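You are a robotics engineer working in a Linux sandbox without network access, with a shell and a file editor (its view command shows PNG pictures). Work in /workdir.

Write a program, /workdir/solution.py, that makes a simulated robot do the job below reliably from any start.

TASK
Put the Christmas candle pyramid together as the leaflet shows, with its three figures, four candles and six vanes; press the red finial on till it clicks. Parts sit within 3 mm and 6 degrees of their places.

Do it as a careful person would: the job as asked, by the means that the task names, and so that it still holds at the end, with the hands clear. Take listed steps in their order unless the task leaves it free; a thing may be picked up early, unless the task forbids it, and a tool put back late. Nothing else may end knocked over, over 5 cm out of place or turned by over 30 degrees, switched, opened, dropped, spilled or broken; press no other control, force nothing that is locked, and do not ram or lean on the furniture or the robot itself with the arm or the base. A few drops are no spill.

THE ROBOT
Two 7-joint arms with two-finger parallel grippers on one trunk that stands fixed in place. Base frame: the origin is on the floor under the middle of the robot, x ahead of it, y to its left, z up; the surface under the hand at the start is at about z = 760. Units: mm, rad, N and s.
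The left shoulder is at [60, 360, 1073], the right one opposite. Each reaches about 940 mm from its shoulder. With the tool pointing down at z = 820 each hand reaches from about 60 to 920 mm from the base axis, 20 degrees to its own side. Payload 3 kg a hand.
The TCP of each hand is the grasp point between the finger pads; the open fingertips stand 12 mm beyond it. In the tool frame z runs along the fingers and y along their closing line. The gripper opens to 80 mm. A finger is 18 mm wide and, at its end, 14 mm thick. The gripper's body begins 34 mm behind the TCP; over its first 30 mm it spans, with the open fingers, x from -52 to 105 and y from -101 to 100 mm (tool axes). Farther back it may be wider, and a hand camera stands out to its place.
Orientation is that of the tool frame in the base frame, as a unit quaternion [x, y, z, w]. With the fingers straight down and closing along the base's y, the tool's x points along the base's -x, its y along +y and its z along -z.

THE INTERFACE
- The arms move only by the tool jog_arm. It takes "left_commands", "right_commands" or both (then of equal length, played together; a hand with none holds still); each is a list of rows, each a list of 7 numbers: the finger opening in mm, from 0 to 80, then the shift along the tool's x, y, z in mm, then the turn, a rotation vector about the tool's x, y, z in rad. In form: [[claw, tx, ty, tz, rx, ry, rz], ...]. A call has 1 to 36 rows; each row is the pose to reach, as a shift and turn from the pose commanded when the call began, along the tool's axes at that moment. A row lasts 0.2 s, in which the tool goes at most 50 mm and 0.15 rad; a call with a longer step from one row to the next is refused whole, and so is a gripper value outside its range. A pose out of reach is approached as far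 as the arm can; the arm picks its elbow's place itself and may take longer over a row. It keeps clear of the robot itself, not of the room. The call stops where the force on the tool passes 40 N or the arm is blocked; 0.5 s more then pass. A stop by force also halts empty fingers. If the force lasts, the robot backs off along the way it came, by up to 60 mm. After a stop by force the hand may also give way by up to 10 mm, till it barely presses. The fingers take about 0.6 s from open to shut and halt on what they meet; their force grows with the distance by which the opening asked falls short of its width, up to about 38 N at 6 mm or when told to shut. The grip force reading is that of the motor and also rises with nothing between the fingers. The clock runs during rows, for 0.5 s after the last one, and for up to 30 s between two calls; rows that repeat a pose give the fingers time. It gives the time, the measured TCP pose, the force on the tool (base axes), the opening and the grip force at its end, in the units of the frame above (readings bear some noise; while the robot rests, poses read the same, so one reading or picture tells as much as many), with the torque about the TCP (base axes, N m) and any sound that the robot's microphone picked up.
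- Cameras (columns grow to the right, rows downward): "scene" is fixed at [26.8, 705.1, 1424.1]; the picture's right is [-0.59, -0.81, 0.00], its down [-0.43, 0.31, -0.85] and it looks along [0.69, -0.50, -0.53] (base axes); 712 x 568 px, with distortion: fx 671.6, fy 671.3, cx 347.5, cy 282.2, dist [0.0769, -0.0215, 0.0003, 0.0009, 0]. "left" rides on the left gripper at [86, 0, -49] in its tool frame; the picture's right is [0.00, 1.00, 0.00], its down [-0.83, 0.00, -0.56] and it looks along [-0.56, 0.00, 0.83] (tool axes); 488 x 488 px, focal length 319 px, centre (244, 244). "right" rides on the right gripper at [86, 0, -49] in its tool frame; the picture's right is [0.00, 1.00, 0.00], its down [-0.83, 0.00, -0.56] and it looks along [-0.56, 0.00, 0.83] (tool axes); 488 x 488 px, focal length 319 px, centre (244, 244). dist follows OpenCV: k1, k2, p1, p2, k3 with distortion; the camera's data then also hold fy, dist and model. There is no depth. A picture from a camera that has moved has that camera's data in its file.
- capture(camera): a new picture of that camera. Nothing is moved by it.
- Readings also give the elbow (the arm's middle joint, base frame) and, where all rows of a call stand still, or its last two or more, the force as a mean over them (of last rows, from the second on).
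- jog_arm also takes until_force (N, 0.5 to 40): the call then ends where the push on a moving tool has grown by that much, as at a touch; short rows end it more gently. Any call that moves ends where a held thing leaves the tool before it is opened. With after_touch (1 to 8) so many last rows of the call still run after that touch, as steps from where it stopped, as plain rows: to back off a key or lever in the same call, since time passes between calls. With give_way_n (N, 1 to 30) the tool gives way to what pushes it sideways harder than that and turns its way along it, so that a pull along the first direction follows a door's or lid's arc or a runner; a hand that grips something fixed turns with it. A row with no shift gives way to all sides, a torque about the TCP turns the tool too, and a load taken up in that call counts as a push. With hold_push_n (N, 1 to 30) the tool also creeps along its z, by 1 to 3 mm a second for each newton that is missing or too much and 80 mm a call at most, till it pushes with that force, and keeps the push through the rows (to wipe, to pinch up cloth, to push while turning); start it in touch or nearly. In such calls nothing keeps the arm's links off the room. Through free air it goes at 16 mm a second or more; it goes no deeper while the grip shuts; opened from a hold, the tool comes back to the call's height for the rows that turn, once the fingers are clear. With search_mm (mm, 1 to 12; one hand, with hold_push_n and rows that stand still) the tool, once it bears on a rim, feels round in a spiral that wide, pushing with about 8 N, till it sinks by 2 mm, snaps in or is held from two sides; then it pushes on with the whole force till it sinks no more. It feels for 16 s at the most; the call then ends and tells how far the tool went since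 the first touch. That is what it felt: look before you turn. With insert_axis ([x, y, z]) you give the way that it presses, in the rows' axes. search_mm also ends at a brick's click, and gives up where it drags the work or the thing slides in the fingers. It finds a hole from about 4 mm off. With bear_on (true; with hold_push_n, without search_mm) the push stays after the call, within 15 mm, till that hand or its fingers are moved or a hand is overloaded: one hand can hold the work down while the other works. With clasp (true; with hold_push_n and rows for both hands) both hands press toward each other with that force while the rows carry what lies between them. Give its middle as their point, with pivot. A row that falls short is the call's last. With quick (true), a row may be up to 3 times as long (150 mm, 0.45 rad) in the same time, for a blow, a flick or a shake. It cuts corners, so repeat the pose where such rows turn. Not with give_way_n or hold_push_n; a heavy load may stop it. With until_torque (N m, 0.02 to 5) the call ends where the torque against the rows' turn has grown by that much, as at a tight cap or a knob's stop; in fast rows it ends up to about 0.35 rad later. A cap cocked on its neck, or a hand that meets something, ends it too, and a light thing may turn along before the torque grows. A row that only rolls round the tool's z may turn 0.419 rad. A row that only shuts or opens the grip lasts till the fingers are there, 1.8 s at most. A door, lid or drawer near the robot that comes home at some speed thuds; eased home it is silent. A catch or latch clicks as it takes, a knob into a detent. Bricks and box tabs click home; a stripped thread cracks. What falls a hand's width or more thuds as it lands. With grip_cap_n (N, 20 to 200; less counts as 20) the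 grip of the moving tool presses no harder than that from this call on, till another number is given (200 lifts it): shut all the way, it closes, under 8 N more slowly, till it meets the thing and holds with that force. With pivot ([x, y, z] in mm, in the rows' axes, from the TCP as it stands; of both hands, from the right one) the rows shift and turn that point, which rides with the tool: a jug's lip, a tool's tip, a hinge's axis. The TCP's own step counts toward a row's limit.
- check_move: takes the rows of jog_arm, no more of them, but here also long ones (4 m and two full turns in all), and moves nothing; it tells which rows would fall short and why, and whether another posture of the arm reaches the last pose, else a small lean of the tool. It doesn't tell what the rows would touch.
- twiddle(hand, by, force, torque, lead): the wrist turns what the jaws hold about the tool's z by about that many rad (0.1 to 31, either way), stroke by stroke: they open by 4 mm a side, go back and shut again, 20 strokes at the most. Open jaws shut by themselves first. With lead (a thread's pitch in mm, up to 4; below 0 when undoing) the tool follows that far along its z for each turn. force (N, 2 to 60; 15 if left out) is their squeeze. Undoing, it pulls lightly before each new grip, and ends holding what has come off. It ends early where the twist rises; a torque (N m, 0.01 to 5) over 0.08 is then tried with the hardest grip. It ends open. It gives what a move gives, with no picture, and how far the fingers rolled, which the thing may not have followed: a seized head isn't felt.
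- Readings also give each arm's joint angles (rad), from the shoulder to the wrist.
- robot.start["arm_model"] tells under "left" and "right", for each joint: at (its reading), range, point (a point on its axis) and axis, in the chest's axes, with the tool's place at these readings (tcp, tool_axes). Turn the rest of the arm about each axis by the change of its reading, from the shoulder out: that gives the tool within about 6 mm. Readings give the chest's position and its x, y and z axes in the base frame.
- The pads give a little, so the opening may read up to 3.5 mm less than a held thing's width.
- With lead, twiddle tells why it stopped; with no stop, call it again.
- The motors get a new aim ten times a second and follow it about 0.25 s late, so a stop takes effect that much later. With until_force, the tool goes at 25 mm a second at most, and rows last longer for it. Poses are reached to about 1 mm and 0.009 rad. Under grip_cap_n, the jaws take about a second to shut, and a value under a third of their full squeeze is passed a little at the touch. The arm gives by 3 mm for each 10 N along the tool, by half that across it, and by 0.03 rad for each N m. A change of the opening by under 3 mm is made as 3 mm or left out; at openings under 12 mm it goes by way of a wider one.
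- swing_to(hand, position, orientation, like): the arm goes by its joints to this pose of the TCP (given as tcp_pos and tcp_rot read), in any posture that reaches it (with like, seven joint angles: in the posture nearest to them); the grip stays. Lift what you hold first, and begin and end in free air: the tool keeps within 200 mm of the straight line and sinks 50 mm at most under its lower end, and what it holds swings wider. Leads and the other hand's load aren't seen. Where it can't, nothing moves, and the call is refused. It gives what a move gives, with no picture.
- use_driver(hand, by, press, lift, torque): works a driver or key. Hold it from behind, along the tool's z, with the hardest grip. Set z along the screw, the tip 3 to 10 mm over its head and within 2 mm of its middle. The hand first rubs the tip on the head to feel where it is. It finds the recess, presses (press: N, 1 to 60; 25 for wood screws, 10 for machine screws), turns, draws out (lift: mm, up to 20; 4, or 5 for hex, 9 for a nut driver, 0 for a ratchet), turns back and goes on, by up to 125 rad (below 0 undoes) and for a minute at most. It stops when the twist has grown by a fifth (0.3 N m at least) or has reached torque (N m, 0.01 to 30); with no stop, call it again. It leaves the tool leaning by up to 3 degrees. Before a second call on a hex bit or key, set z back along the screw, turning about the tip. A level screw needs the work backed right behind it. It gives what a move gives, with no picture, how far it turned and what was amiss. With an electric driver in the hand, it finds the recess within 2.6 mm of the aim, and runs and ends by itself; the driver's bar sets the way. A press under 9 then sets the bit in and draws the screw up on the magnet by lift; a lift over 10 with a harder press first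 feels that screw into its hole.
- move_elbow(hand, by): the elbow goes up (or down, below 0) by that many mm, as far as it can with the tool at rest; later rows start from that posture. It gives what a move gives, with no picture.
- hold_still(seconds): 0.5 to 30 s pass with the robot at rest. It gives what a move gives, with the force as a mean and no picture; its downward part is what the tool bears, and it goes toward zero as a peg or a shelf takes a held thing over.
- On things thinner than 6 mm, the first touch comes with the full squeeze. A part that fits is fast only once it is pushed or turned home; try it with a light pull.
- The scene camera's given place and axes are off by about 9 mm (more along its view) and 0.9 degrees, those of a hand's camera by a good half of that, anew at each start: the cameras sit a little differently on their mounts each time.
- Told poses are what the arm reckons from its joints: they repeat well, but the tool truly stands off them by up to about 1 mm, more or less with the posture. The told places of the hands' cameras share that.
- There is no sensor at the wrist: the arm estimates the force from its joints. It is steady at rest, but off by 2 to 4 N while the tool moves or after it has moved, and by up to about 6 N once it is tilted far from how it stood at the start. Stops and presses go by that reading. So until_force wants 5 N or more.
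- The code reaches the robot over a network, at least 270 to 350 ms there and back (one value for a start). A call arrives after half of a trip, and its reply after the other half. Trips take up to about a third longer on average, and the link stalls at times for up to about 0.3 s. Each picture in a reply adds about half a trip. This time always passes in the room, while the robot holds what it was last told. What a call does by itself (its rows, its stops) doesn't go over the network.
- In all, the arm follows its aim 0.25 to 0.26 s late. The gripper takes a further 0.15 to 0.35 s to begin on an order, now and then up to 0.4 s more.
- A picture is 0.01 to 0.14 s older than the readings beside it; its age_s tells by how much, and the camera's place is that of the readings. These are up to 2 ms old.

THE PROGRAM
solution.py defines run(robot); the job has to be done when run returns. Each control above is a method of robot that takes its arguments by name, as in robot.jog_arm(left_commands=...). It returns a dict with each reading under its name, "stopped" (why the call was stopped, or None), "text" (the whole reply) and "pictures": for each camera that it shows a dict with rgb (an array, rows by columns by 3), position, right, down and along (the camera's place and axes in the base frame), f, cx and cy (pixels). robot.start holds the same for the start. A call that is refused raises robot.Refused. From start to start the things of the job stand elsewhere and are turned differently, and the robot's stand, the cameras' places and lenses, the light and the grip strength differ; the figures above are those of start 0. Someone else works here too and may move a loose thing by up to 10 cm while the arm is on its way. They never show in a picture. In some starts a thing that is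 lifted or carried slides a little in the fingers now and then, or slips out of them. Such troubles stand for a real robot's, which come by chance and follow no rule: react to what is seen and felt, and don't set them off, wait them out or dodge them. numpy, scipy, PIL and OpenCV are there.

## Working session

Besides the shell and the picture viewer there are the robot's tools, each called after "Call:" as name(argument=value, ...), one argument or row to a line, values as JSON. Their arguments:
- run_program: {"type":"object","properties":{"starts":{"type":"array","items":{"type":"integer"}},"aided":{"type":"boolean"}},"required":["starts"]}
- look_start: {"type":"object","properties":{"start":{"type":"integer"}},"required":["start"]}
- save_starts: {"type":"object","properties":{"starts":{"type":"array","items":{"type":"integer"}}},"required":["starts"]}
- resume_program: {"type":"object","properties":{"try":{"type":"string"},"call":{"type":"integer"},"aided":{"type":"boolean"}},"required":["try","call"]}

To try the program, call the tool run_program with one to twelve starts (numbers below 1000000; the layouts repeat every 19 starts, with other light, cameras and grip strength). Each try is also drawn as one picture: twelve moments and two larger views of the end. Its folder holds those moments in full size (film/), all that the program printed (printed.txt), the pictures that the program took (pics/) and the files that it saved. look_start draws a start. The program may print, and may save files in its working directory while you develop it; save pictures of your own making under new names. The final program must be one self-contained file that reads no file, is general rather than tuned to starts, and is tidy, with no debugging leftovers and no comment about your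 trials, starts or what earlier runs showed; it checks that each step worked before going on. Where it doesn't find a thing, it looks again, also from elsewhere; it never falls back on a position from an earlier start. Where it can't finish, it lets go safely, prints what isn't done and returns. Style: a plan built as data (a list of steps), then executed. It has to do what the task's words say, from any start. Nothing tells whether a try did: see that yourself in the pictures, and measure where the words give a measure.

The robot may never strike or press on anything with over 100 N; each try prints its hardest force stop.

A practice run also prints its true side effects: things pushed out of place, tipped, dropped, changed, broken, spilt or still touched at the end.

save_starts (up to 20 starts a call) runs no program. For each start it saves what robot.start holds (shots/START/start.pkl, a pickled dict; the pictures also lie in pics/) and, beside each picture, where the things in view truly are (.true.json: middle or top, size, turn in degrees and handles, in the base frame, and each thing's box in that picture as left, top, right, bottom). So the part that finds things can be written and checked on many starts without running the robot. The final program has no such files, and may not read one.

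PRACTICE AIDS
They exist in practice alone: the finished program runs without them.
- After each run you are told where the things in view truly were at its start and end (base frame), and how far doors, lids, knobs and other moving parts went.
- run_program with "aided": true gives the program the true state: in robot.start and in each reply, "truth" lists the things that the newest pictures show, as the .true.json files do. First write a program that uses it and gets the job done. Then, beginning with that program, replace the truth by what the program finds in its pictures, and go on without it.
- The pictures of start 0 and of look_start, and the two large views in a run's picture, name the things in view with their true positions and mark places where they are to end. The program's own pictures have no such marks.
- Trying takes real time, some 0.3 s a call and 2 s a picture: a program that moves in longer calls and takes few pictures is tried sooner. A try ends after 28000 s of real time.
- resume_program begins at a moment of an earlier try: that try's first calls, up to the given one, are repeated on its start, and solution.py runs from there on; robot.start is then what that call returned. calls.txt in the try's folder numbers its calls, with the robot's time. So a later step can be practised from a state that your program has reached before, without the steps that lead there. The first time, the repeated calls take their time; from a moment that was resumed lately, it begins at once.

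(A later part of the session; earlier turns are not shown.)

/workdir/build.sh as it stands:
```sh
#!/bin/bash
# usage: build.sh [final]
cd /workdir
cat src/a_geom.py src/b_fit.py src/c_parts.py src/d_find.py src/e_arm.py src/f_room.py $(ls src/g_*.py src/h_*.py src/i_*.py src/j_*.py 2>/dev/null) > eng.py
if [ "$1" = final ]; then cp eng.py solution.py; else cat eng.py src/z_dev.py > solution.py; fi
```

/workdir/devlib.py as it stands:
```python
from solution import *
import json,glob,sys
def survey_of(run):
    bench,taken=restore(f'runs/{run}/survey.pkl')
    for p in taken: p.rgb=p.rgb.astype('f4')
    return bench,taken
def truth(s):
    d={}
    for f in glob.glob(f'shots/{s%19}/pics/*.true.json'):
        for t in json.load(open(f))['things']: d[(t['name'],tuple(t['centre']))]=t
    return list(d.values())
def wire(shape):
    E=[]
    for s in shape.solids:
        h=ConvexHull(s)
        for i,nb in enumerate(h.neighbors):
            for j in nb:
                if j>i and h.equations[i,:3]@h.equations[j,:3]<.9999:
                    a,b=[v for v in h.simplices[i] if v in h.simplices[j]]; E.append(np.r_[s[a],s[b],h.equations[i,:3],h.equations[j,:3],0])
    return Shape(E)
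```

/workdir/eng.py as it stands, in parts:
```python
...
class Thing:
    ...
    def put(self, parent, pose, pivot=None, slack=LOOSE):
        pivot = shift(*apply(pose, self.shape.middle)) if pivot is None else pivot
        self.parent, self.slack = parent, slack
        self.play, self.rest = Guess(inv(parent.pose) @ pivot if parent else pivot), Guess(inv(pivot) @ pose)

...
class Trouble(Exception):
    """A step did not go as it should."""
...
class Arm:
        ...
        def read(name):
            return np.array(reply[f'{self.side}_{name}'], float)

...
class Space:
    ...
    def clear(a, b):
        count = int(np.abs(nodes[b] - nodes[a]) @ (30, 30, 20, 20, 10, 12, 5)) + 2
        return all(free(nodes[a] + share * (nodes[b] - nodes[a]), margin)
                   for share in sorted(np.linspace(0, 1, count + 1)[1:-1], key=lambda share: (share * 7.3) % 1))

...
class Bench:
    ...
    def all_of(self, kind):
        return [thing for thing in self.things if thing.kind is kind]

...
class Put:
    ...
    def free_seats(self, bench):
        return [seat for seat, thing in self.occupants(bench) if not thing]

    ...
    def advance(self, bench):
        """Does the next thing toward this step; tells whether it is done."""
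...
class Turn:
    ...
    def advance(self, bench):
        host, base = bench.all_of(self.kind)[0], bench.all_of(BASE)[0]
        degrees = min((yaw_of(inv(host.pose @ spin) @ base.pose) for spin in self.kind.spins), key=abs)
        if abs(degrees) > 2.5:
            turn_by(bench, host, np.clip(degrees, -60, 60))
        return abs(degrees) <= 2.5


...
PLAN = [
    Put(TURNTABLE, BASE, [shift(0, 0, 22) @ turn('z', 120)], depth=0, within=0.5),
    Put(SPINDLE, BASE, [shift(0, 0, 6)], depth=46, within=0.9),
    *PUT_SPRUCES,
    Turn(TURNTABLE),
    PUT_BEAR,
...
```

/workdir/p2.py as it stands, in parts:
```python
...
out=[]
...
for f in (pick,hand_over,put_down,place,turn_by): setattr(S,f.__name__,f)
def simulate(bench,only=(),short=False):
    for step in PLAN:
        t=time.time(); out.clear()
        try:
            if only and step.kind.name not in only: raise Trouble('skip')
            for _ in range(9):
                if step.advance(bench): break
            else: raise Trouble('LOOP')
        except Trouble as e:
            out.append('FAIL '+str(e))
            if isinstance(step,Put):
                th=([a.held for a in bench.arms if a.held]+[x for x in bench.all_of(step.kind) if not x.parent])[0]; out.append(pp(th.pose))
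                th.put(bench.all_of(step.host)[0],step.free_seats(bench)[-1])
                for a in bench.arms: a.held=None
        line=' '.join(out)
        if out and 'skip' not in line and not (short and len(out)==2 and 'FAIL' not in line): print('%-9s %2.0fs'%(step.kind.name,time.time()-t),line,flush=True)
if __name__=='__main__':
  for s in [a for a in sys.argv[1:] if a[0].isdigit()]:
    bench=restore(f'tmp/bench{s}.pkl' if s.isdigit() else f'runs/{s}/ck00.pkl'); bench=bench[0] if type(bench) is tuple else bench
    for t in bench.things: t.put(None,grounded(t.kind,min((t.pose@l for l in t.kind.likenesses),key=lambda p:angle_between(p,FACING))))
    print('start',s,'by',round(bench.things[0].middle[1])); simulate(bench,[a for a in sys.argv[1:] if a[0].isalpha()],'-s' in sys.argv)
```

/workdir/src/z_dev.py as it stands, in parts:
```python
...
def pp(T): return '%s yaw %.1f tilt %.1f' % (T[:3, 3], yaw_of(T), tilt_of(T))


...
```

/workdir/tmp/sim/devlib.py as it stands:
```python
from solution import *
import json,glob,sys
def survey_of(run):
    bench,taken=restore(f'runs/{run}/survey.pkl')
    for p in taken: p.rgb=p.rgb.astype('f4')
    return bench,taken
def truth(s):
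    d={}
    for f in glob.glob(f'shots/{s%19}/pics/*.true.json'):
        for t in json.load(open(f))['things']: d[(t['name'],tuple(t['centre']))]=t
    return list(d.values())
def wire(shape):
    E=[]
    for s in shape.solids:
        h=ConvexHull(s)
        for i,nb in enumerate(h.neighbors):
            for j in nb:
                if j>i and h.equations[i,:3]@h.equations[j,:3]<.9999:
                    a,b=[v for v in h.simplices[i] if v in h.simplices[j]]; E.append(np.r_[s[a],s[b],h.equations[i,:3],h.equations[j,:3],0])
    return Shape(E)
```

View /workdir/runs/026_start60/film.png

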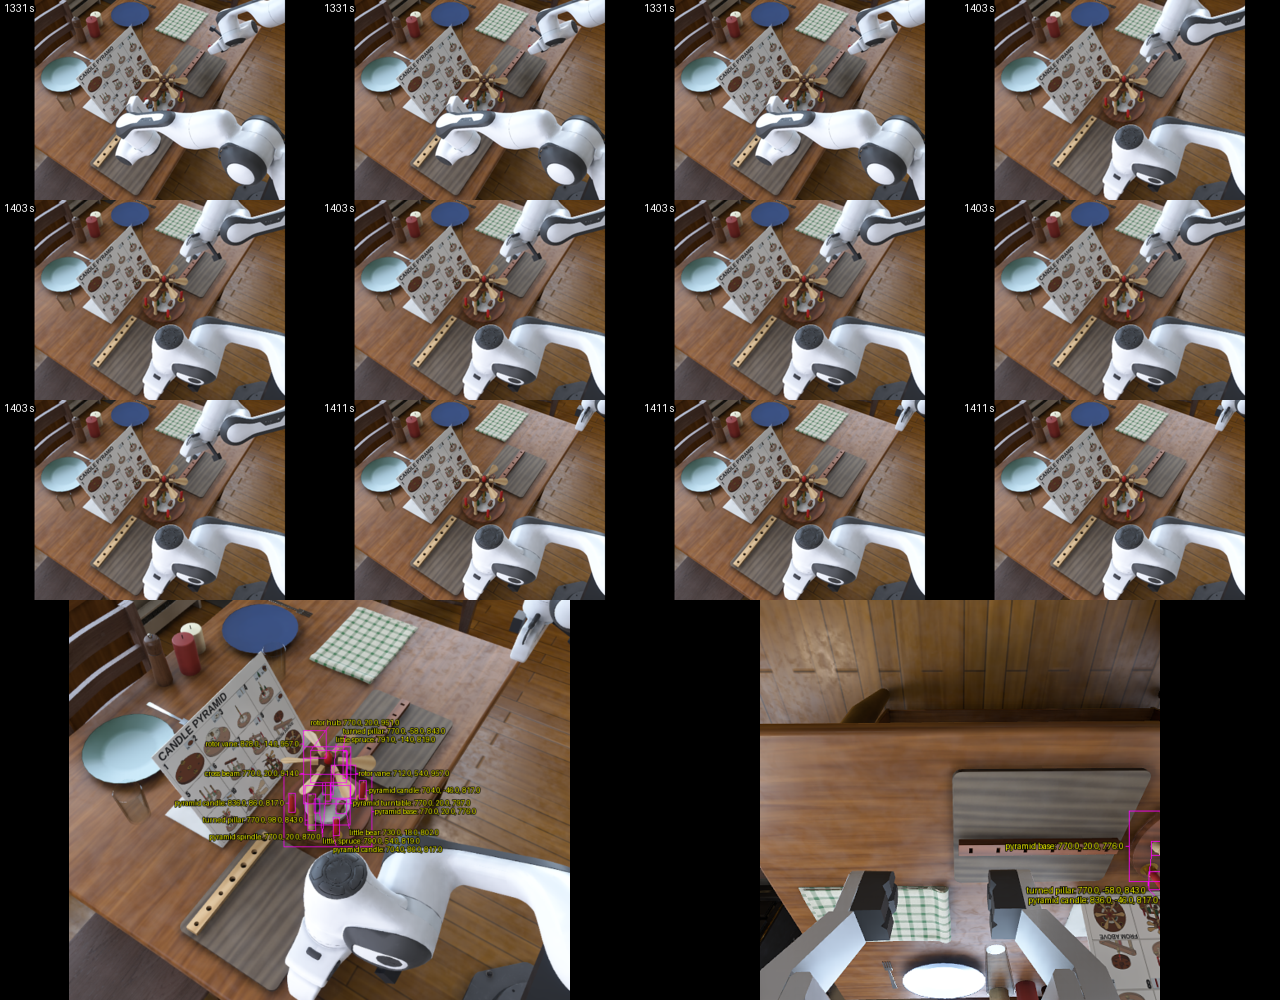

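```bash
cd /workdir && python - <<'E'
s=open('p2.py').read()
a=s.index('def simulate'); b=s.index("if __name__")
s=s[:a]+'''def simulate(bench,only=(),short=False):
    for step in PLAN:
      if isinstance(step,LookOver): break
      while True:
        t=time.time(); out.clear(); put=isinstance(step,Put); n=put and len(step.free_seats(bench))
        try:
            if only and step.kind.name not in only: raise Trouble('skip')
            for _ in range(9):
                if step.advance(bench) or put and len(step.free_seats(bench))<n: break
            else: raise Trouble('LOOP')
        except Trouble as e:
            out.append('FAIL '+str(e))
            if put:
                th=([a.held for a in bench.arms if a.held]+[x for x in bench.all_of(step.kind) if not x.parent])[0]; out.append(pp(th.pose))
                th.put(bench.all_of(step.host)[0],step.free_seats(bench)[-1])
                for a in bench.arms: a.held=None
        line=' '.join(out)
        if out and 'skip' not in line and not (short and len(out)==2 and 'FAIL' not in line): print('%-9s %2.0fs'%(step.kind.name,time.time()-t),line,flush=True)
        if not put or not step.free_seats(bench): break
def set_down(bench,arm): out.append('SETDOWN')
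S.set_down=set_down
'''+s[b:]
open('p2.py','w').write(s)
E
ls tmp/bench*.pkl; L=$(ls tmp/bench*.pkl | sed 's/[^0-9]//g' | sort -n); echo $L; (timeout 550 python p2.py $L finial 2>&1 | paste - - | cut -c1-260)
```

```text
tmp/bench20.pkl
tmp/bench22.pkl
tmp/bench23.pkl
tmp/bench25.pkl
tmp/bench27.pkl
tmp/bench34.pkl
tmp/bench37.pkl
tmp/bench38.pkl
tmp/bench40.pkl
tmp/bench43.pkl
tmp/bench45.pkl
tmp/bench47.pkl
tmp/bench48.pkl
tmp/bench49.pkl
tmp/bench50.pkl
tmp/bench51.pkl
tmp/bench52.pkl
tmp/bench54.pkl
tmp/bench55.pkl
20 22 23 25 27 34 37 38 40 43 45 47 48 49 50 51 52 54 55
start 20 by -29	finial     5s (885,-480 t88) r[w19 o35 at [-4  0 -4] lean 33 az 220] => l[w19 o35 at [-2  0 25] lean 112 az 109] -> az0 lean 19/149 o16
start 22 by 20	finial     7s (725,-437 t89) r[w19 o35 at [-5  0 -2] lean 9 az 271] => l[w19 o35 at [-1  0 25] lean 50 az 140] -> az0 lean 10/149 o16
start 23 by 19	finial     2s (888,-178 t51) r[w36 o52 at [ 7  7 20] lean 47 az 232] ROUGH skew 0 => l[w19 o35 at [-5  0 22] lean 65 az 67] -> az0 lean 50/109 o16
start 25 by 20	finial     1s (893,-294 t88) r[w19 o29 at [ 8 11 20] lean 29 az 145] ROUGH skew 0 -> az0 lean 59/243 o16
start 27 by 119	finial     0s (893,-266 t54) r[w19 o35 at [-2  0 25] lean 35 az 158] -> az0 lean 20/214 o16
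start 34 by 119	finial     4s (702,-330 t90) r[w19 o35 at [-5  0 -2] lean 0 az 173] => l[w19 o35 at [ 0  0 25] lean 40 az 120] -> az0 lean 0/349 o16
start 37 by 20	finial     3s (688,-403 t89) r[w19 o29 at [-5  0 -2] lean 3 az 217] => l[w19 o35 at [-1  0 25] lean 50 az 140] -> az0 lean 10/149 o16
start 38 by 119	finial     5s (860,-336 t89) r[w19 o35 at [-5  0 -2] lean 13 az 203] => l[w19 o35 at [ 0  0 25] lean 64 az 114] -> az0 lean 0/159 o16
start 40 by 119	finial     3s (684,-312 t89) r[w19 o35 at [-5  0 -2] lean 1 az 218] => l[w19 o35 at [ 0  0 25] lean 64 az 114] -> az0 lean 0/121 o16
start 43 by 120	finial     2s (733,-207 t91) r[w37 o53 at [10 -4 19] lean 31 az 180] ROUGH skew 0 => l[w19 o35 at [-3  0 24] lean 58 az 112] -> az0 lean 29/144 o16
start 45 by 120	finial     2s (824,-280 t88) r[w19 o35 at [-5  0  7] lean 11 az 211] => l[w19 o35 at [ 2  0 25] lean 53 az 95] -> az0 lean 20/209 o16
start 47 by -31	finial     3s (691,-421 t89) r[w19 o35 at [-5  0 -2] lean 3 az 344] => l[w19 o35 at [-1  0 25] lean 74 az 71] -> az0 lean 9/147 o16
start 48 by 20	finial     3s (710,-319 t89) r[w19 o25 at [-5  0 -2] lean 4 az 293] => l[w19 o35 at [-1  0 25] lean 50 az 140] -> az0 lean 10/149 o16
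start 49 by 20	finial     3s (872,-281 t89) r[w19 o35 at [-5  0 -2] lean 2 az 256] => l[w19 o35 at [-1  0 25] lean 50 az 140] -> az0 lean 9/149 o16
start 50 by 70	finial     4s (901,-342 t121) r[w19 o35 at [-3  0 -6] lean 19 az 149] => l[w19 o35 at [ 0  0 25] lean 30 az 80] -> az0 lean 0/94 o16
start 51 by 19	finial     8s (719,-321 t90) r[w19 o35 at [-7  3 25] lean 3 az 128] ROUGH skew 0 DOWN (600,-82 t90) (600,-100 t90) r[w19 o35 at [-5  0 22] lean 40 az 267] -> az0 lean 50/244 o16
start 52 by 120	finial     3s (801,-228 t91) r[w19 o35 at [-5  0 -2] lean 2 az 204] => l[w19 o35 at [ 0  0 25] lean 48 az 98] -> az0 lean 0/175 o16
start 54 by 20	finial     2s (730,-371 t88) r[w19 o35 at [-5  0  7] lean 12 az 353] => l[w19 o35 at [ 2  0 25] lean 53 az 115] -> az0 lean 20/209 o16
start 55 by 120	finial     1s (895,-267 t89) r[w19 o35 at [-9 10 20] lean 40 az 238] ROUGH skew 0 -> az0 lean 49/239 o16
```

```bash
cd /workdir && echo '{"keep":1}' > dev.json && ./build.sh
```

```text
(no output)
```

Call:
run_program(
  starts=[69,70,71,72,73,74,75,76,77,78,79,80],
)

```text
start 69: the program ran to its end; ended at 1513 s after 841 calls; force stops 0; side effects: none; picture: runs/027_start69/film.png
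truly, at the start (base frame, mm): pyramid base middle [770.0, 70.0, 776.0], turned -90.0 degrees; pyramid turntable middle [700.0, 300.0, 785.0], turned -90.0 degrees; pyramid spindle middle [848.0, 463.0, 874.0], turned -90.0 degrees; little bear middle [695.0, 395.0, 786.0], turned 41.0 degrees; little spruce middle [801.0, 412.0, 803.0], turned -128.0 degrees; little spruce middle [793.0, 357.0, 803.0], turned -10.0 degrees; turned pillar middle [848.0, 507.0, 849.0], turned -90.0 degrees; turned pillar middle [848.0, 419.0, 849.0], turned -90.0 degrees; cross beam middle [645.0, -325.0, 776.0], turned -87.0 degrees; pyramid candle middle [848.0, 375.0, 807.0], turned -90.0 degrees; pyramid candle middle [848.0, 331.0, 807.0], turned -90.0 degrees; pyramid candle middle [848.0, 287.0, 807.0], turned -90.0 degrees; pyramid candle middle [848.0, 243.0, 807.0], turned -90.0 degrees; rotor hub middle [608.0, -149.0, 783.0], turned -156.0 degrees; rotor vane middle [606.0, 14.0, 772.0], turned -56.0 degrees; rotor vane middle [801.0, -185.0, 789.0], turned 3.0 degrees
truly, at the end (base frame, mm): pyramid base middle [770.0, 70.0, 776.0], turned -90.0 degrees; pyramid turntable middle [771.0, 70.0, 797.0], turned -90.0 degrees; pyramid spindle middle [770.0, 70.0, 870.0], turned -124.0 degrees; little spruce middle [791.0, 104.0, 819.0], turned -122.0 degrees; turned pillar middle [770.0, 148.0, 843.0], turned -136.0 degrees; turned pillar middle [770.0, -8.0, 843.0], turned -130.0 degrees; cross beam middle [770.0, 70.0, 914.0], turned -90.0 degrees; pyramid candle middle [703.0, 4.0, 817.0], turned -79.0 degrees; pyramid candle middle [704.0, 136.0, 817.0], turned -107.0 degrees; pyramid candle middle [836.0, 136.0, 817.0], turned -127.0 degrees; rotor hub middle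 [770.0, 70.0, 951.0], turned -89.0 degrees; rotor vane middle [828.0, 104.0, 957.0], turned 31.0 degrees; rotor vane middle [771.0, 3.0, 958.0], turned -89.0 degrees; rotor vane middle [712.0, 36.0, 957.0], turned -149.0 degrees; rotor vane middle [769.0, 138.0, 957.0], turned 91.0 degrees; rotor vane middle [711.0, 103.0, 957.0], turned 151.0 degrees
put a bear on the turntable: the bear is not where it was
put a bear on the turntable: the right arm has no free way
put a bear on the turntable: the right arm has no free way
put a vane on the hub: the vane lies otherwise than planned for
put a finial on the spindle: the finial is not where it was
ALL STEPS DONE
calls 841 sim 1513.1 real 2266 cpu 234 MB 370

start 70: the program ran to its end; ended at 2442 s after 1105 calls; force stops 2, the hardest at 45 N; side effects: pyr turntable on the floor; pyr spindle on the floor; pyr figure0 on the floor; pyr beam on the floor; pyr hub on the floor; pyr vane2 on the floor; picture: runs/027_start70/film.png
truly, at the start (base frame, mm): pyramid base middle [770.0, 20.0, 776.0], turned -90.0 degrees; pyramid turntable middle [700.0, 250.0, 785.0], turned -90.0 degrees; pyramid spindle middle [848.0, 413.0, 874.0], turned -90.0 degrees; little bear middle [785.0, 395.0, 786.0], turned 81.0 degrees; little spruce middle [592.0, 272.0, 793.0], turned -82.0 degrees; little spruce middle [672.0, 420.0, 803.0], turned -165.0 degrees; turned pillar middle [848.0, 457.0, 849.0], turned -90.0 degrees; turned pillar middle [848.0, 369.0, 849.0], turned -90.0 degrees; cross beam middle [643.0, -440.0, 776.0], turned -138.0 degrees; pyramid candle middle [848.0, 325.0, 807.0], turned -90.0 degrees; pyramid candle middle [848.0, 281.0, 807.0], turned -90.0 degrees; pyramid candle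 middle [848.0, 237.0, 807.0], turned -90.0 degrees; pyramid candle middle [848.0, 193.0, 807.0], turned -90.0 degrees; rotor hub middle [594.0, -21.0, 773.0], turned -6.0 degrees; rotor vane middle [644.0, -201.0, 780.0], turned 31.0 degrees; rotor vane middle [783.0, -182.0, 780.0], turned -113.0 degrees
truly, at the end (base frame, mm): pyramid base middle [694.0, 75.0, 776.0], turned -171.0 degrees; pyramid turntable middle [661.0, -180.0, 15.0], turned -14.0 degrees; turned pillar middle [787.0, 86.0, 786.0], turned -88.0 degrees; turned pillar middle [669.0, 97.0, 788.0], turned 151.0 degrees; cross beam middle [296.0, -128.0, 6.0], turned 58.0 degrees; pyramid candle middle [618.0, 129.0, 817.0], turned -160.0 degrees; pyramid candle middle [748.0, 150.0, 817.0], turned 178.0 degrees; pyramid candle middle [769.0, 20.0, 817.0], turned 155.0 degrees; rotor hub middle [280.0, -172.0, 25.0], turned 126.0 degrees; rotor vane middle [870.0, -9.0, 772.0], turned 17.0 degrees; rotor vane middle [726.0, 4.0, 788.0], turned -78.0 degrees; rotor vane middle [368.0, -176.0, 12.0], turned 20.0 degrees; red finial middle [719.0, -322.0, 779.0], turned 143.0 degrees; candle board middle [756.0, 346.0, 772.0], turned -93.0 degrees; drinking glass middle [1180.0, 300.0, 815.0], turned 0.0 degrees; vane board middle [739.0, -282.0, 773.0], turned -87.0 degrees
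put a turntable on the base: the turntable is not where it was
put a vane on the hub: the left arm did not arrive: stopped (left hand): the force on the tool passed its limit at 45 N (the readings are from after the stop); the commanded pose is now the measured one
put a vane on the hub: the vane is not where it was
put a vane on the hub: the fingers stopped 4 mm short and 25 mm wide at the vane
put a vane on the hub: the right arm did not arrive: stopped (right hand): the force on the tool passed its limit at 44 N (the readings are from after the stop); the commanded pose is now the measured one
put a vane on the hub: the vane is not where it was
put a vane on the hub: the vane is not where it was
put a vane on the hub: the vane is not where it was
put a vane on the hub: the vane is not where it was
put a vane on the hub: the vane is not where it was
put a vane on the hub: the vane is not where it was
put a vane on the hub: the vane is not where it was
put a vane on the hub: the vane is not where it was
put a vane on the hub: the vane is not where it was
put a vane on the hub: the vane is not where it was
put a vane on the hub: the vane is not where it was
put a vane on the hub: the vane is not where it was
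put a vane on the hub: the vane is not where it was
put a vane on the hub: the vane is not where it was
put a vane on the hub: the vane is not where it was
FAILED at step 14 Trouble('it could not put a vane on the hub')
calls 1105 sim 2441.0 real 3663 cpu 636 MB 459

start 71: the program ran to its end; ended at 1587 s after 793 calls; force stops 0; side effects: none; picture: runs/027_start71/film.png
truly, at the start (base frame, mm): pyramid base middle [770.0, 120.0, 776.0], turned -90.0 degrees; pyramid turntable middle [700.0, 350.0, 785.0], turned -90.0 degrees; pyramid spindle middle [848.0, 513.0, 874.0], turned -90.0 degrees; little bear middle [690.0, 455.0, 786.0], turned 155.0 degrees; little spruce middle [566.0, 323.0, 793.0], turned 36.0 degrees; little spruce middle [802.0, 497.0, 803.0], turned -28.0 degrees; turned pillar middle [848.0, 557.0, 849.0], turned -90.0 degrees; turned pillar middle [848.0, 469.0, 849.0], turned -90.0 degrees; cross beam middle [603.0, -312.0, 776.0], turned 93.0 degrees; pyramid candle middle [848.0, 425.0, 807.0], turned -90.0 degrees; pyramid candle middle [848.0, 381.0, 807.0], turned -90.0 degrees; pyramid candle middle [848.0, 337.0, 807.0], turned -90.0 degrees; pyramid candle middle [848.0, 293.0, 807.0], turned -90.0 degrees; rotor hub middle [663.0, -63.0, 783.0], turned -8.0 degrees; rotor vane middle [793.0, -58.0, 789.0], turned 0.0 degrees; rotor vane middle [818.0, -160.0, 782.0], turned 168.0 degrees
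truly, at the end (base frame, mm): pyramid base middle [770.0, 120.0, 776.0], turned -90.0 degrees; pyramid turntable middle [771.0, 120.0, 797.0], turned -91.0 degrees; pyramid spindle middle [770.0, 120.0, 870.0], turned -146.0 degrees; little bear middle [731.0, 120.0, 802.0], turned -89.0 degrees; little spruce middle [791.0, 86.0, 819.0], turned 51.0 degrees; little spruce middle [792.0, 155.0, 819.0], turned -118.0 degrees; turned pillar middle [770.0, 198.0, 843.0], turned -155.0 degrees; turned pillar middle [770.0, 42.0, 843.0], turned -127.0 degrees; cross beam middle [770.0, 120.0, 914.0], turned 90.0 degrees; pyramid candle middle [704.0, 54.0, 817.0], turned -73.0 degrees; pyramid candle middle [704.0, 186.0, 817.0], turned -107.0 degrees; pyramid candle middle [836.0, 186.0, 817.0], turned -130.0 degrees; rotor hub middle [770.0, 120.0, 951.0], turned -30.0 degrees; rotor vane middle [769.0, 188.0, 957.0], turned 90.0 degrees; rotor vane middle [828.0, 155.0, 957.0], turned 30.0 degrees; rotor vane middle [712.0, 86.0, 957.0], turned -150.0 degrees
put a vane on the hub: the vane lies otherwise than planned for
put a vane on the hub: the vane is not where it was
put a vane on the hub: the vane is not where it was
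put a vane on the hub: the vane is not where it was
put a finial on the spindle: the finial is not where it was
ALL STEPS DONE
calls 793 sim 1587.0 real 2531 cpu 288 MB 366

start 72: the program ran to its end; ended at 2635 s after 1218 calls; force stops 1, the hardest at 44 N; side effects: pyr hub on the floor; pyr vane1 on the floor; picture: runs/027_start72/film.png
truly, at the start (base frame, mm): pyramid base middle [770.0, 120.0, 776.0], turned -90.0 degrees; pyramid turntable middle [700.0, 350.0, 785.0], turned -90.0 degrees; pyramid spindle middle [848.0, 513.0, 874.0], turned -90.0 degrees; little bear middle [800.0, 422.0, 786.0], turned 73.0 degrees; little spruce middle [738.0, 464.0, 803.0], turned 67.0 degrees; little spruce middle [573.0, 403.0, 793.0], turned 47.0 degrees; turned pillar middle [848.0, 557.0, 849.0], turned -90.0 degrees; turned pillar middle [848.0, 469.0, 849.0], turned -90.0 degrees; cross beam middle [612.0, -222.0, 775.0], turned -110.0 degrees; pyramid candle middle [848.0, 425.0, 807.0], turned -90.0 degrees; pyramid candle middle [848.0, 381.0, 807.0], turned -90.0 degrees; pyramid candle middle [848.0, 337.0, 807.0], turned -90.0 degrees; pyramid candle middle [848.0, 293.0, 807.0], turned -90.0 degrees; rotor hub middle [674.0, -68.0, 783.0], turned -89.0 degrees; rotor vane middle [716.0, -178.0, 780.0], turned -118.0 degrees; rotor vane middle [809.0, -100.0, 789.0], turned 1.0 degrees
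truly, at the end (base frame, mm): pyramid base middle [771.0, 120.0, 776.0], turned -90.0 degrees; pyramid turntable middle [771.0, 120.0, 797.0], turned -90.0 degrees; pyramid spindle middle [771.0, 120.0, 870.0], turned -140.0 degrees; little spruce middle [791.0, 155.0, 819.0], turned -87.0 degrees; little spruce middle [791.0, 85.0, 819.0], turned 51.0 degrees; turned pillar middle [771.0, 198.0, 843.0], turned -149.0 degrees; turned pillar middle [771.0, 42.0, 843.0], turned -137.0 degrees; cross beam middle [770.0, 120.0, 914.0], turned -90.0 degrees; pyramid candle middle [837.0, 54.0, 817.0], turned -165.0 degrees; pyramid candle middle [705.0, 187.0, 817.0], turned -128.0 degrees; pyramid candle middle [705.0, 54.0, 817.0], turned -68.0 degrees; pyramid candle middle [837.0, 186.0, 817.0], turned -124.0 degrees; rotor vane middle [726.0, 22.0, 787.0], turned -104.0 degrees; rotor vane middle [863.0, 173.0, 777.0], turned 34.0 degrees; rotor vane middle [713.0, 77.0, 803.0], turned 21.0 degrees; rotor vane middle [916.0, -143.0, 768.0], turned 61.0 degrees
put a bear on the turntable: the bear is not where it was
put a beam on the base: the left hand was stopped: stopped in row 4 (left hand): the force on the tool changed by as much as was asked; the commanded pose now lies on the row's line, as far along as the tool got
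put a beam on the base: the beam is not where it was
put a vane on the hub: the vane sits 2.5 mm and 2 degrees off
put a vane on the hub: the vane is not where it was
put a vane on the hub: the vane is not where it was
put a vane on the hub: a vane was not found
put a vane on the hub: the vane is not where it was
put a vane on the hub: the vane is not where it was
put a vane on the hub: the vane is not where it was
put a vane on the hub: the vane is not where it was
put a vane on the hub: a vane was not found
put a vane on the hub: a vane was not found
FAILED at step 14 Trouble('it could not put a vane on the hub')
calls 1218 sim 2634.6 real 3627 cpu 682 MB 432

start 73: the program ran to its end; ended at 1391 s after 760 calls; force stops 0; side effects: none; picture: runs/027_start73/film.png
truly, at the start (base frame, mm): pyramid base middle [770.0, 20.0, 776.0], turned -90.0 degrees; pyramid turntable middle [700.0, 250.0, 785.0], turned -90.0 degrees; pyramid spindle middle [848.0, 413.0, 874.0], turned -90.0 degrees; little bear middle [586.0, 338.0, 776.0], turned 63.0 degrees; little spruce middle [713.0, 347.0, 803.0], turned 148.0 degrees; little spruce middle [809.0, 427.0, 803.0], turned -176.0 degrees; turned pillar middle [848.0, 457.0, 849.0], turned -90.0 degrees; turned pillar middle [848.0, 369.0, 849.0], turned -90.0 degrees; cross beam middle [649.0, -346.0, 776.0], turned -87.0 degrees; pyramid candle middle [848.0, 325.0, 807.0], turned -90.0 degrees; pyramid candle middle [848.0, 281.0, 807.0], turned -90.0 degrees; pyramid candle middle [848.0, 237.0, 807.0], turned -90.0 degrees; pyramid candle middle [848.0, 193.0, 807.0], turned -90.0 degrees; rotor hub middle [648.0, -176.0, 783.0], turned 32.0 degrees; rotor vane middle [802.0, -154.0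, 789.0], turned 3.0 degrees; rotor vane middle [805.0, -205.0, 789.0], turned 3.0 degrees
truly, at the end (base frame, mm): pyramid base middle [770.0, 20.0, 776.0], turned -90.0 degrees; pyramid turntable middle [770.0, 20.0, 797.0], turned -90.0 degrees; pyramid spindle middle [770.0, 20.0, 870.0], turned -127.0 degrees; little bear middle [730.0, 20.0, 802.0], turned -92.0 degrees; little spruce middle [790.0, -14.0, 819.0], turned 42.0 degrees; little spruce middle [791.0, 54.0, 819.0], turned 30.0 degrees; turned pillar middle [770.0, 98.0, 843.0], turned -128.0 degrees; turned pillar middle [770.0, -58.0, 843.0], turned -144.0 degrees; cross beam middle [770.0, 20.0, 914.0], turned 90.0 degrees; pyramid candle middle [836.0, -46.0, 817.0], turned -148.0 degrees; pyramid candle middle [703.0, -46.0, 817.0], turned -78.0 degrees; pyramid candle middle [836.0, 86.0, 817.0], turned -130.0 degrees; rotor hub middle [770.0, 20.0, 951.0], turned -32.0 degrees; rotor vane middle [713.0, 55.0, 957.0], turned 148.0 degrees; rotor vane middle [711.0, -13.0, 957.0], turned -151.0 degrees; rotor vane middle [830.0, 51.0, 957.0], turned 28.0 degrees
put a vane on the hub: the vane lies otherwise than planned for
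ALL STEPS DONE
calls 760 sim 1390.9 real 2148 cpu 195 MB 369

start 74: the program ran to its end; ended at 1435 s after 810 calls; force stops 0; side effects: none; picture: runs/027_start74/film.png
truly, at the start (base frame, mm): pyramid base middle [770.0, 120.0, 776.0], turned -90.0 degrees; pyramid turntable middle [700.0, 350.0, 785.0], turned -90.0 degrees; pyramid spindle middle [848.0, 513.0, 874.0], turned -90.0 degrees; little bear middle [598.0, 306.0, 776.0], turned 141.0 degrees; little spruce middle [566.0, 432.0, 793.0], turned -132.0 degrees; little spruce middle [708.0, 494.0, 803.0], turned 169.0 degrees; turned pillar middle [848.0, 557.0, 849.0], turned -90.0 degrees; turned pillar middle [848.0, 469.0, 849.0], turned -90.0 degrees; cross beam middle [645.0, -240.0, 776.0], turned -90.0 degrees; pyramid candle middle [848.0, 425.0, 807.0], turned -90.0 degrees; pyramid candle middle [848.0, 381.0, 807.0], turned -90.0 degrees; pyramid candle middle [848.0, 337.0, 807.0], turned -90.0 degrees; pyramid candle middle [848.0, 293.0, 807.0], turned -90.0 degrees; rotor hub middle [592.0, -67.0, 779.0], turned -73.0 degrees; rotor vane middle [809.0, -58.0, 789.0], turned 0.0 degrees; rotor vane middle [809.0, -109.0, 789.0], turned 0.0 degrees
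truly, at the end (base frame, mm): pyramid base middle [770.0, 120.0, 776.0], turned -90.0 degrees; pyramid turntable middle [770.0, 120.0, 797.0], turned -90.0 degrees; pyramid spindle middle [770.0, 120.0, 870.0], turned -131.0 degrees; little bear middle [730.0, 120.0, 802.0], turned -91.0 degrees; little spruce middle [791.0, 86.0, 819.0], turned -143.0 degrees; little spruce middle [791.0, 155.0, 819.0], turned -25.0 degrees; turned pillar middle [770.0, 198.0, 843.0], turned -148.0 degrees; turned pillar middle [770.0, 42.0, 843.0], turned -132.0 degrees; cross beam middle [770.0, 120.0, 914.0], turned -90.0 degrees; pyramid candle middle [836.0, 54.0, 817.0], turned -164.0 degrees; pyramid candle middle [704.0, 186.0, 817.0], turned -104.0 degrees; pyramid candle middle [836.0, 186.0, 817.0], turned -129.0 degrees; rotor hub middle [770.0, 121.0, 951.0], turned 31.0 degrees; rotor vane middle [711.0, 153.0, 957.0], turned 151.0 degrees; rotor vane middle [830.0, 89.0, 957.0], turned -28.0 degrees; rotor vane middle [828.0, 155.0, 957.0], turned 31.0 degrees
put a finial on the spindle: the finial lies otherwise than planned for
ALL STEPS DONE
calls 810 sim 1435.0 real 2208 cpu 191 MB 360

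start 75: the program ran to its end; ended at 1800 s after 931 calls; force stops 3, the hardest at 42 N; side effects: none; picture: runs/027_start75/film.png
truly, at the start (base frame, mm): pyramid base middle [770.0, 20.0, 776.0], turned -90.0 degrees; pyramid turntable middle [709.0, 237.0, 785.0], turned -90.0 degrees; pyramid spindle middle [857.0, 401.0, 874.0], turned -90.0 degrees; little bear middle [783.0, 349.0, 786.0], turned -49.0 degrees; little spruce middle [792.0, 402.0, 803.0], turned 135.0 degrees; little spruce middle [557.0, 318.0, 771.0], turned -126.0 degrees; turned pillar middle [857.0, 445.0, 849.0], turned -90.0 degrees; turned pillar middle [857.0, 357.0, 849.0], turned -90.0 degrees; cross beam middle [658.0, -333.0, 776.0], turned -179.0 degrees; pyramid candle middle [857.0, 313.0, 807.0], turned -90.0 degrees; pyramid candle middle [857.0, 269.0, 807.0], turned -90.0 degrees; pyramid candle middle [857.0, 225.0, 807.0], turned -90.0 degrees; pyramid candle middle [858.0, 181.0, 807.0], turned -90.0 degrees; rotor hub middle [630.0, -173.0, 783.0], turned 114.0 degrees; rotor vane middle [809.0, -158.0, 789.0], turned 0.0 degrees; rotor vane middle [809.0, -209.0, 789.0], turned 0.0 degrees
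truly, at the end (base frame, mm): pyramid base middle [771.0, 22.0, 776.0], turned -90.0 degrees; pyramid turntable middle [771.0, 22.0, 797.0], turned -91.0 degrees; pyramid spindle middle [771.0, 22.0, 870.0], turned -130.0 degrees; little bear middle [731.0, 22.0, 802.0], turned -93.0 degrees; little spruce middle [791.0, -13.0, 819.0], turned -55.0 degrees; little spruce middle [792.0, 56.0, 819.0], turned -2.0 degrees; turned pillar middle [770.0, 100.0, 843.0], turned -115.0 degrees; turned pillar middle [772.0, -55.0, 843.0], turned -146.0 degrees; cross beam middle [772.0, 23.0, 914.0], turned -89.0 degrees; pyramid candle middle [837.0, -43.0, 817.0], turned -147.0 degrees; pyramid candle middle [740.0, 58.0, 800.0], turned 16.0 degrees; pyramid candle middle [704.0, 88.0, 817.0], turned -105.0 degrees; pyramid candle middle [836.0, 89.0, 817.0], turned -125.0 degrees; rotor hub middle [772.0, 22.0, 951.0], turned 87.0 degrees; rotor vane middle [832.0, 53.0, 957.0], turned 27.0 degrees; rotor vane middle [776.0, 89.0, 957.0], turned 87.0 degrees
put a vane on the hub: the vane lies otherwise than planned for
put a vane on the hub: the vane is not where it was
put a vane on the hub: the vane is not where it was
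put a finial on the spindle: the finial is not where it was
put a finial on the spindle: the finial stopped 1.5 mm short
put a candle on the base: the candle cannot be picked up as it seems to lie
put a candle on the base: the candle cannot be picked up as it seems to lie
put a candle on the base: the candle cannot be picked up as it seems to lie
put a candle on the base: the candle cannot be picked up as it seems to lie
put a candle on the base: the candle cannot be picked up as it seems to lie
put a candle on the base: the candle cannot be picked up as it seems to lie
put a candle on the base: the candle cannot be picked up as it seems to lie
put a candle on the base: the candle cannot be picked up as it seems to lie
put a candle on the base: the candle cannot be picked up as it seems to lie
FAILED at step 21 Trouble('it could not put a candle on the base')
calls 931 sim 1799.8 real 3046 cpu 415 MB 364

start 76: the program ran to its end; ended at 1185 s after 605 calls; force stops 0; side effects: pyr vane4 is still touched; picture: runs/027_start76/film.png
truly, at the start (base frame, mm): pyramid base middle [770.0, 120.0, 776.0], turned -90.0 degrees; pyramid turntable middle [700.0, 350.0, 785.0], turned -90.0 degrees; pyramid spindle middle [848.0, 513.0, 874.0], turned -90.0 degrees; little bear middle [791.0, 492.0, 786.0], turned -11.0 degrees; little spruce middle [571.0, 406.0, 793.0], turned -41.0 degrees; little spruce middle [711.0, 443.0, 803.0], turned -23.0 degrees; turned pillar middle [848.0, 557.0, 849.0], turned -90.0 degrees; turned pillar middle [848.0, 469.0, 849.0], turned -90.0 degrees; cross beam middle [636.0, -262.0, 776.0], turned 107.0 degrees; pyramid candle middle [848.0, 425.0, 807.0], turned -90.0 degrees; pyramid candle middle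 [848.0, 381.0, 807.0], turned -90.0 degrees; pyramid candle middle [848.0, 337.0, 807.0], turned -90.0 degrees; pyramid candle middle [848.0, 293.0, 807.0], turned -90.0 degrees; rotor hub middle [630.0, -90.0, 783.0], turned -82.0 degrees; rotor vane middle [814.0, -53.0, 789.0], turned -2.0 degrees; rotor vane middle [813.0, -104.0, 789.0], turned -2.0 degrees
truly, at the end (base frame, mm): pyramid base middle [770.0, 120.0, 776.0], turned -90.0 degrees; pyramid turntable middle [770.0, 121.0, 797.0], turned -90.0 degrees; pyramid spindle middle [770.0, 120.0, 870.0], turned -146.0 degrees; little bear middle [730.0, 120.0, 802.0], turned -90.0 degrees; little spruce middle [790.0, 86.0, 819.0], turned -49.0 degrees; little spruce middle [791.0, 156.0, 819.0], turned 146.0 degrees; turned pillar middle [770.0, 198.0, 843.0], turned -149.0 degrees; turned pillar middle [770.0, 42.0, 843.0], turned -146.0 degrees; cross beam middle [770.0, 120.0, 914.0], turned 90.0 degrees; pyramid candle middle [836.0, 54.0, 817.0], turned -164.0 degrees; pyramid candle middle [704.0, 186.0, 817.0], turned -138.0 degrees; pyramid candle middle [704.0, 54.0, 817.0], turned -61.0 degrees; pyramid candle middle [836.0, 186.0, 817.0], turned -126.0 degrees; rotor hub middle [770.0, 120.0, 951.0], turned -81.0 degrees; rotor vane middle [813.0, -55.0, 788.0], turned -2.0 degrees; rotor vane middle [833.0, 96.0, 957.0], turned -21.0 degrees
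put a vane on the hub: the vane is not where it was
put a vane on the hub: the vane lies otherwise than planned for
put a vane on the hub: the right arm has no free way
put a vane on the hub: the right arm has no free way
put a vane on the hub: the right arm has no free way
put a vane on the hub: the right arm has no free way
put a vane on the hub: the right arm has no free way
put a vane on the hub: the right arm has no free way
put a vane on the hub: the right arm has no free way
put a vane on the hub: the right arm has no free way
put a vane on the hub: the right arm has no free way
put a vane on the hub: the right arm has no free way
put a vane on the hub: the right arm has no free way
put a vane on the hub: the right arm has no free way
put a vane on the hub: the right arm has no free way
put a vane on the hub: the right arm has no free way
put a vane on the hub: the right arm has no free way
put a vane on the hub: the right arm has no free way
put a vane on the hub: the right arm has no free way
FAILED at step 14 Trouble('it could not put a vane on the hub')
calls 605 sim 1185.2 real 2477 cpu 555 MB 393

start 77: the program ran to its end; ended at 1366 s after 776 calls; force stops 0; side effects: none; picture: runs/027_start77/film.png
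truly, at the start (base frame, mm): pyramid base middle [770.0, -30.0, 776.0], turned -90.0 degrees; pyramid turntable middle [700.0, 200.0, 785.0], turned -90.0 degrees; pyramid spindle middle [848.0, 363.0, 874.0], turned -90.0 degrees; little bear middle [799.0, 390.0, 786.0], turned -15.0 degrees; little spruce middle [796.0, 271.0, 803.0], turned -102.0 degrees; little spruce middle [691.0, 295.0, 803.0], turned -2.0 degrees; turned pillar middle [848.0, 407.0, 849.0], turned -90.0 degrees; turned pillar middle [848.0, 319.0, 849.0], turned -90.0 degrees; cross beam middle [631.0, -423.0, 776.0], turned 90.0 degrees; pyramid candle middle [848.0, 275.0, 807.0], turned -90.0 degrees; pyramid candle middle [848.0, 231.0, 807.0], turned -90.0 degrees; pyramid candle middle [848.0, 187.0, 807.0], turned -90.0 degrees; pyramid candle middle [848.0, 143.0, 807.0], turned -90.0 degrees; rotor hub middle [673.0, -236.0, 783.0], turned -88.0 degrees; rotor vane middle [807.0, -213.0, 789.0], turned 2.0 degrees; rotor vane middle [809.0, -264.0, 789.0], turned 2.0 degrees
truly, at the end (base frame, mm): pyramid base middle [770.0, -30.0, 776.0], turned -90.0 degrees; pyramid turntable middle [769.0, -31.0, 797.0], turned -91.0 degrees; pyramid spindle middle [769.0, -31.0, 870.0], turned -122.0 degrees; little bear middle [729.0, -31.0, 802.0], turned -92.0 degrees; little spruce middle [790.0, 4.0, 819.0], turned 99.0 degrees; little spruce middle [789.0, -65.0, 819.0], turned -117.0 degrees; turned pillar middle [770.0, 48.0, 843.0], turned -123.0 degrees; turned pillar middle [770.0, -108.0, 843.0], turned -137.0 degrees; cross beam middle [769.0, -31.0, 914.0], turned -90.0 degrees; pyramid candle middle [836.0, -96.0, 817.0], turned -142.0 degrees; pyramid candle middle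 [704.0, -96.0, 817.0], turned -55.0 degrees; pyramid candle middle [704.0, 36.0, 817.0], turned -111.0 degrees; pyramid candle middle [836.0, 36.0, 817.0], turned -125.0 degrees; rotor hub middle [769.0, -32.0, 951.0], turned -151.0 degrees; rotor vane middle [770.0, 36.0, 958.0], turned 89.0 degrees; rotor vane middle [710.0, -64.0, 957.0], turned -151.0 degrees
put a candle on the base: the candle stopped 10.3 mm short
ALL STEPS DONE
calls 776 sim 1366.0 real 2242 cpu 201 MB 366

start 78: the program ran to its end; ended at 1260 s after 667 calls; force stops 0; side effects: pyr vane0 is still touched; picture: runs/027_start78/film.png
truly, at the start (base frame, mm): pyramid base middle [770.0, 120.0, 776.0], turned -90.0 degrees; pyramid turntable middle [700.0, 350.0, 785.0], turned -90.0 degrees; pyramid spindle middle [848.0, 513.0, 874.0], turned -90.0 degrees; little bear middle [600.0, 351.0, 776.0], turned 56.0 degrees; little spruce middle [660.0, 540.0, 803.0], turned -90.0 degrees; little spruce middle [758.0, 533.0, 803.0], turned 12.0 degrees; turned pillar middle [848.0, 557.0, 849.0], turned -90.0 degrees; turned pillar middle [848.0, 469.0, 849.0], turned -90.0 degrees; cross beam middle [645.0, -240.0, 776.0], turned -90.0 degrees; pyramid candle middle [848.0, 425.0, 807.0], turned -90.0 degrees; pyramid candle middle [848.0, 381.0, 807.0], turned -90.0 degrees; pyramid candle middle [848.0, 337.0, 807.0], turned -90.0 degrees; pyramid candle middle [848.0, 293.0, 807.0], turned -90.0 degrees; rotor hub middle [675.0, -75.0, 783.0], turned -90.0 degrees; rotor vane middle [844.0, -48.0, 779.0], turned 39.0 degrees; rotor vane middle [585.0, 58.0, 772.0], turned 86.0 degrees
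truly, at the end (base frame, mm): pyramid base middle [770.0, 120.0, 776.0], turned -90.0 degrees; pyramid turntable middle [771.0, 120.0, 797.0], turned -90.0 degrees; pyramid spindle middle [770.0, 120.0, 870.0], turned -125.0 degrees; little spruce middle [791.0, 85.0, 819.0], turned -62.0 degrees; little spruce middle [790.0, 154.0, 819.0], turned -104.0 degrees; turned pillar middle [770.0, 198.0, 843.0], turned -150.0 degrees; turned pillar middle [770.0, 42.0, 843.0], turned -133.0 degrees; cross beam middle [770.0, 120.0, 914.0], turned -90.0 degrees; pyramid candle middle [836.0, 55.0, 817.0], turned -160.0 degrees; pyramid candle middle [836.0, 186.0, 817.0], turned -124.0 degrees; rotor hub middle [770.0, 119.0, 951.0], turned -95.0 degrees; rotor vane middle [852.0, -51.0, 854.0], turned 58.0 degrees; rotor vane middle [764.0, 52.0, 957.0], turned -96.0 degrees; rotor vane middle [832.0, 147.0, 957.0], turned 24.0 degrees; rotor vane middle [709.0, 92.0, 957.0], turned -155.0 degrees; rotor vane middle [776.0, 186.0, 958.0], turned 85.0 degrees
put a bear on the turntable: the bear is not where it was
put a vane on the hub: the right arm has no free way
put a vane on the hub: the right arm has no free way
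put a vane on the hub: the right arm has no free way
put a vane on the hub: the right arm has no free way
put a vane on the hub: the right arm has no free way
put a vane on the hub: the right arm has no free way
put a vane on the hub: the right arm has no free way
put a vane on the hub: the right arm has no free way
put a vane on the hub: the right arm has no free way
put a vane on the hub: the right arm has no free way
put a vane on the hub: the right arm has no free way
put a vane on the hub: the right arm has no free way
put a vane on the hub: the right arm has no free way
put a vane on the hub: the right arm has no free way
put a vane on the hub: the right arm has no free way
put a vane on the hub: the right arm has no free way
put a vane on the hub: the right arm has no free way
put a vane on the hub: the right arm has no free way
put a vane on the hub: the right arm has no free way
FAILED at step 14 Trouble('it could not put a vane on the hub')
calls 667 sim 1260.1 real 2386 cpu 460 MB 366

start 79: the program ran to its end; ended at 2251 s after 1032 calls; force stops 0; side effects: pyr vane0 on the floor; picture: runs/027_start79/film.png
truly, at the start (base frame, mm): pyramid base middle [770.0, 20.0, 776.0], turned -90.0 degrees; pyramid turntable middle [700.0, 250.0, 785.0], turned -90.0 degrees; pyramid spindle middle [848.0, 413.0, 874.0], turned -90.0 degrees; little bear middle [593.0, 301.0, 776.0], turned -50.0 degrees; little spruce middle [738.0, 354.0, 803.0], turned -51.0 degrees; little spruce middle [805.0, 305.0, 803.0], turned -84.0 degrees; turned pillar middle [848.0, 457.0, 849.0], turned -90.0 degrees; turned pillar middle [848.0, 369.0, 849.0], turned -90.0 degrees; cross beam middle [647.0, -375.0, 776.0], turned 93.0 degrees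; pyramid candle middle [848.0, 325.0, 807.0], turned -90.0 degrees; pyramid candle middle [848.0, 281.0, 807.0], turned -90.0 degrees; pyramid candle middle [848.0, 237.0, 807.0], turned -90.0 degrees; pyramid candle middle [848.0, 193.0, 807.0], turned -90.0 degrees; rotor hub middle [675.0, -175.0, 783.0], turned -90.0 degrees; rotor vane middle [587.0, -231.0, 772.0], turned -109.0 degrees; rotor vane middle [809.0, -209.0, 789.0], turned 0.0 degrees
truly, at the end (base frame, mm): pyramid base middle [770.0, 20.0, 776.0], turned -90.0 degrees; pyramid turntable middle [770.0, 20.0, 797.0], turned -89.0 degrees; pyramid spindle middle [770.0, 20.0, 870.0], turned -124.0 degrees; little bear middle [730.0, 17.0, 802.0], turned -90.0 degrees; little spruce middle [791.0, -14.0, 819.0], turned -167.0 degrees; little spruce middle [790.0, 54.0, 819.0], turned 179.0 degrees; turned pillar middle [770.0, 98.0, 843.0], turned -132.0 degrees; turned pillar middle [770.0, -58.0, 843.0], turned -143.0 degrees; cross beam middle [769.0, 20.0, 914.0], turned -90.0 degrees; pyramid candle middle [704.0, -46.0, 817.0], turned -66.0 degrees; pyramid candle middle [704.0, 86.0, 817.0], turned -105.0 degrees; pyramid candle middle [836.0, 86.0, 817.0], turned -126.0 degrees; rotor hub middle [770.0, 20.0, 951.0], turned -95.0 degrees; rotor vane middle [831.0, 48.0, 957.0], turned 25.0 degrees; rotor vane middle [776.0, 87.0, 957.0], turned 85.0 degrees; rotor vane middle [709.0, -8.0, 957.0], turned -155.0 degrees
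put a beam on the base: the beam is not where it was
put a vane on the hub: the vane is not where it was
put a vane on the hub: the vane is not where it was
put a vane on the hub: a vane was not found
put a vane on the hub: a vane was not found
put a vane on the hub: a vane was not found
put a vane on the hub: a vane was not found
put a vane on the hub: a vane was not found
FAILED at step 14 Trouble('it could not put a vane on the hub')
calls 1032 sim 2251.3 real 3266 cpu 583 MB 405

start 80: the program ran to its end; ended at 1421 s after 741 calls; force stops 0; side effects: none; picture: runs/027_start80/film.png
truly, at the start (base frame, mm): pyramid base middle [770.0, 20.0, 776.0], turned -90.0 degrees; pyramid turntable middle [707.0, 242.0, 785.0], turned -90.0 degrees; pyramid spindle middle [854.0, 405.0, 874.0], turned -90.0 degrees; little bear middle [587.0, 154.0, 776.0], turned 107.0 degrees; little spruce middle [666.0, 431.0, 803.0], turned -90.0 degrees; little spruce middle [792.0, 399.0, 803.0], turned -28.0 degrees; turned pillar middle [854.0, 449.0, 849.0], turned -90.0 degrees; turned pillar middle [854.0, 361.0, 849.0], turned -90.0 degrees; cross beam middle [638.0, -333.0, 776.0], turned -92.0 degrees; pyramid candle middle [854.0, 317.0, 807.0], turned -90.0 degrees; pyramid candle middle [854.0, 273.0, 807.0], turned -90.0 degrees; pyramid candle middle [855.0, 229.0, 807.0], turned -90.0 degrees; pyramid candle middle [855.0, 185.0, 807.0], turned -90.0 degrees; rotor hub middle [673.0, -169.0, 783.0], turned -92.0 degrees; rotor vane middle [598.0, -8.0, 772.0], turned 111.0 degrees; rotor vane middle [806.0, -207.0, 789.0], turned -2.0 degrees
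truly, at the end (base frame, mm): pyramid base middle [770.0, 20.0, 776.0], turned -90.0 degrees; pyramid turntable middle [770.0, 20.0, 797.0], turned -90.0 degrees; pyramid spindle middle [770.0, 20.0, 870.0], turned -135.0 degrees; little bear middle [730.0, 19.0, 802.0], turned -93.0 degrees; little spruce middle [790.0, -15.0, 819.0], turned 175.0 degrees; little spruce middle [790.0, 54.0, 819.0], turned -129.0 degrees; turned pillar middle [770.0, 98.0, 843.0], turned -137.0 degrees; turned pillar middle [770.0, -58.0, 843.0], turned -142.0 degrees; cross beam middle [770.0, 20.0, 914.0], turned -90.0 degrees; pyramid candle middle [704.0, -46.0, 817.0], turned -72.0 degrees; pyramid candle middle [704.0, 86.0, 817.0], turned -109.0 degrees; pyramid candle middle [836.0, 86.0, 817.0], turned -129.0 degrees; rotor hub middle [770.0, 20.0, 951.0], turned -152.0 degrees; rotor vane middle [771.0, 87.0, 957.0], turned 88.0 degrees; rotor vane middle [710.0, -12.0, 957.0], turned -152.0 degrees; rotor vane middle [829.0, 52.0, 957.0], turned 28.0 degrees
put a finial on the spindle: the finial is not where it was
put a finial on the spindle: the finial cannot be picked up as it seems to lie
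ALL STEPS DONE
calls 741 sim 1420.6 real 2270 cpu 217 MB 366
```

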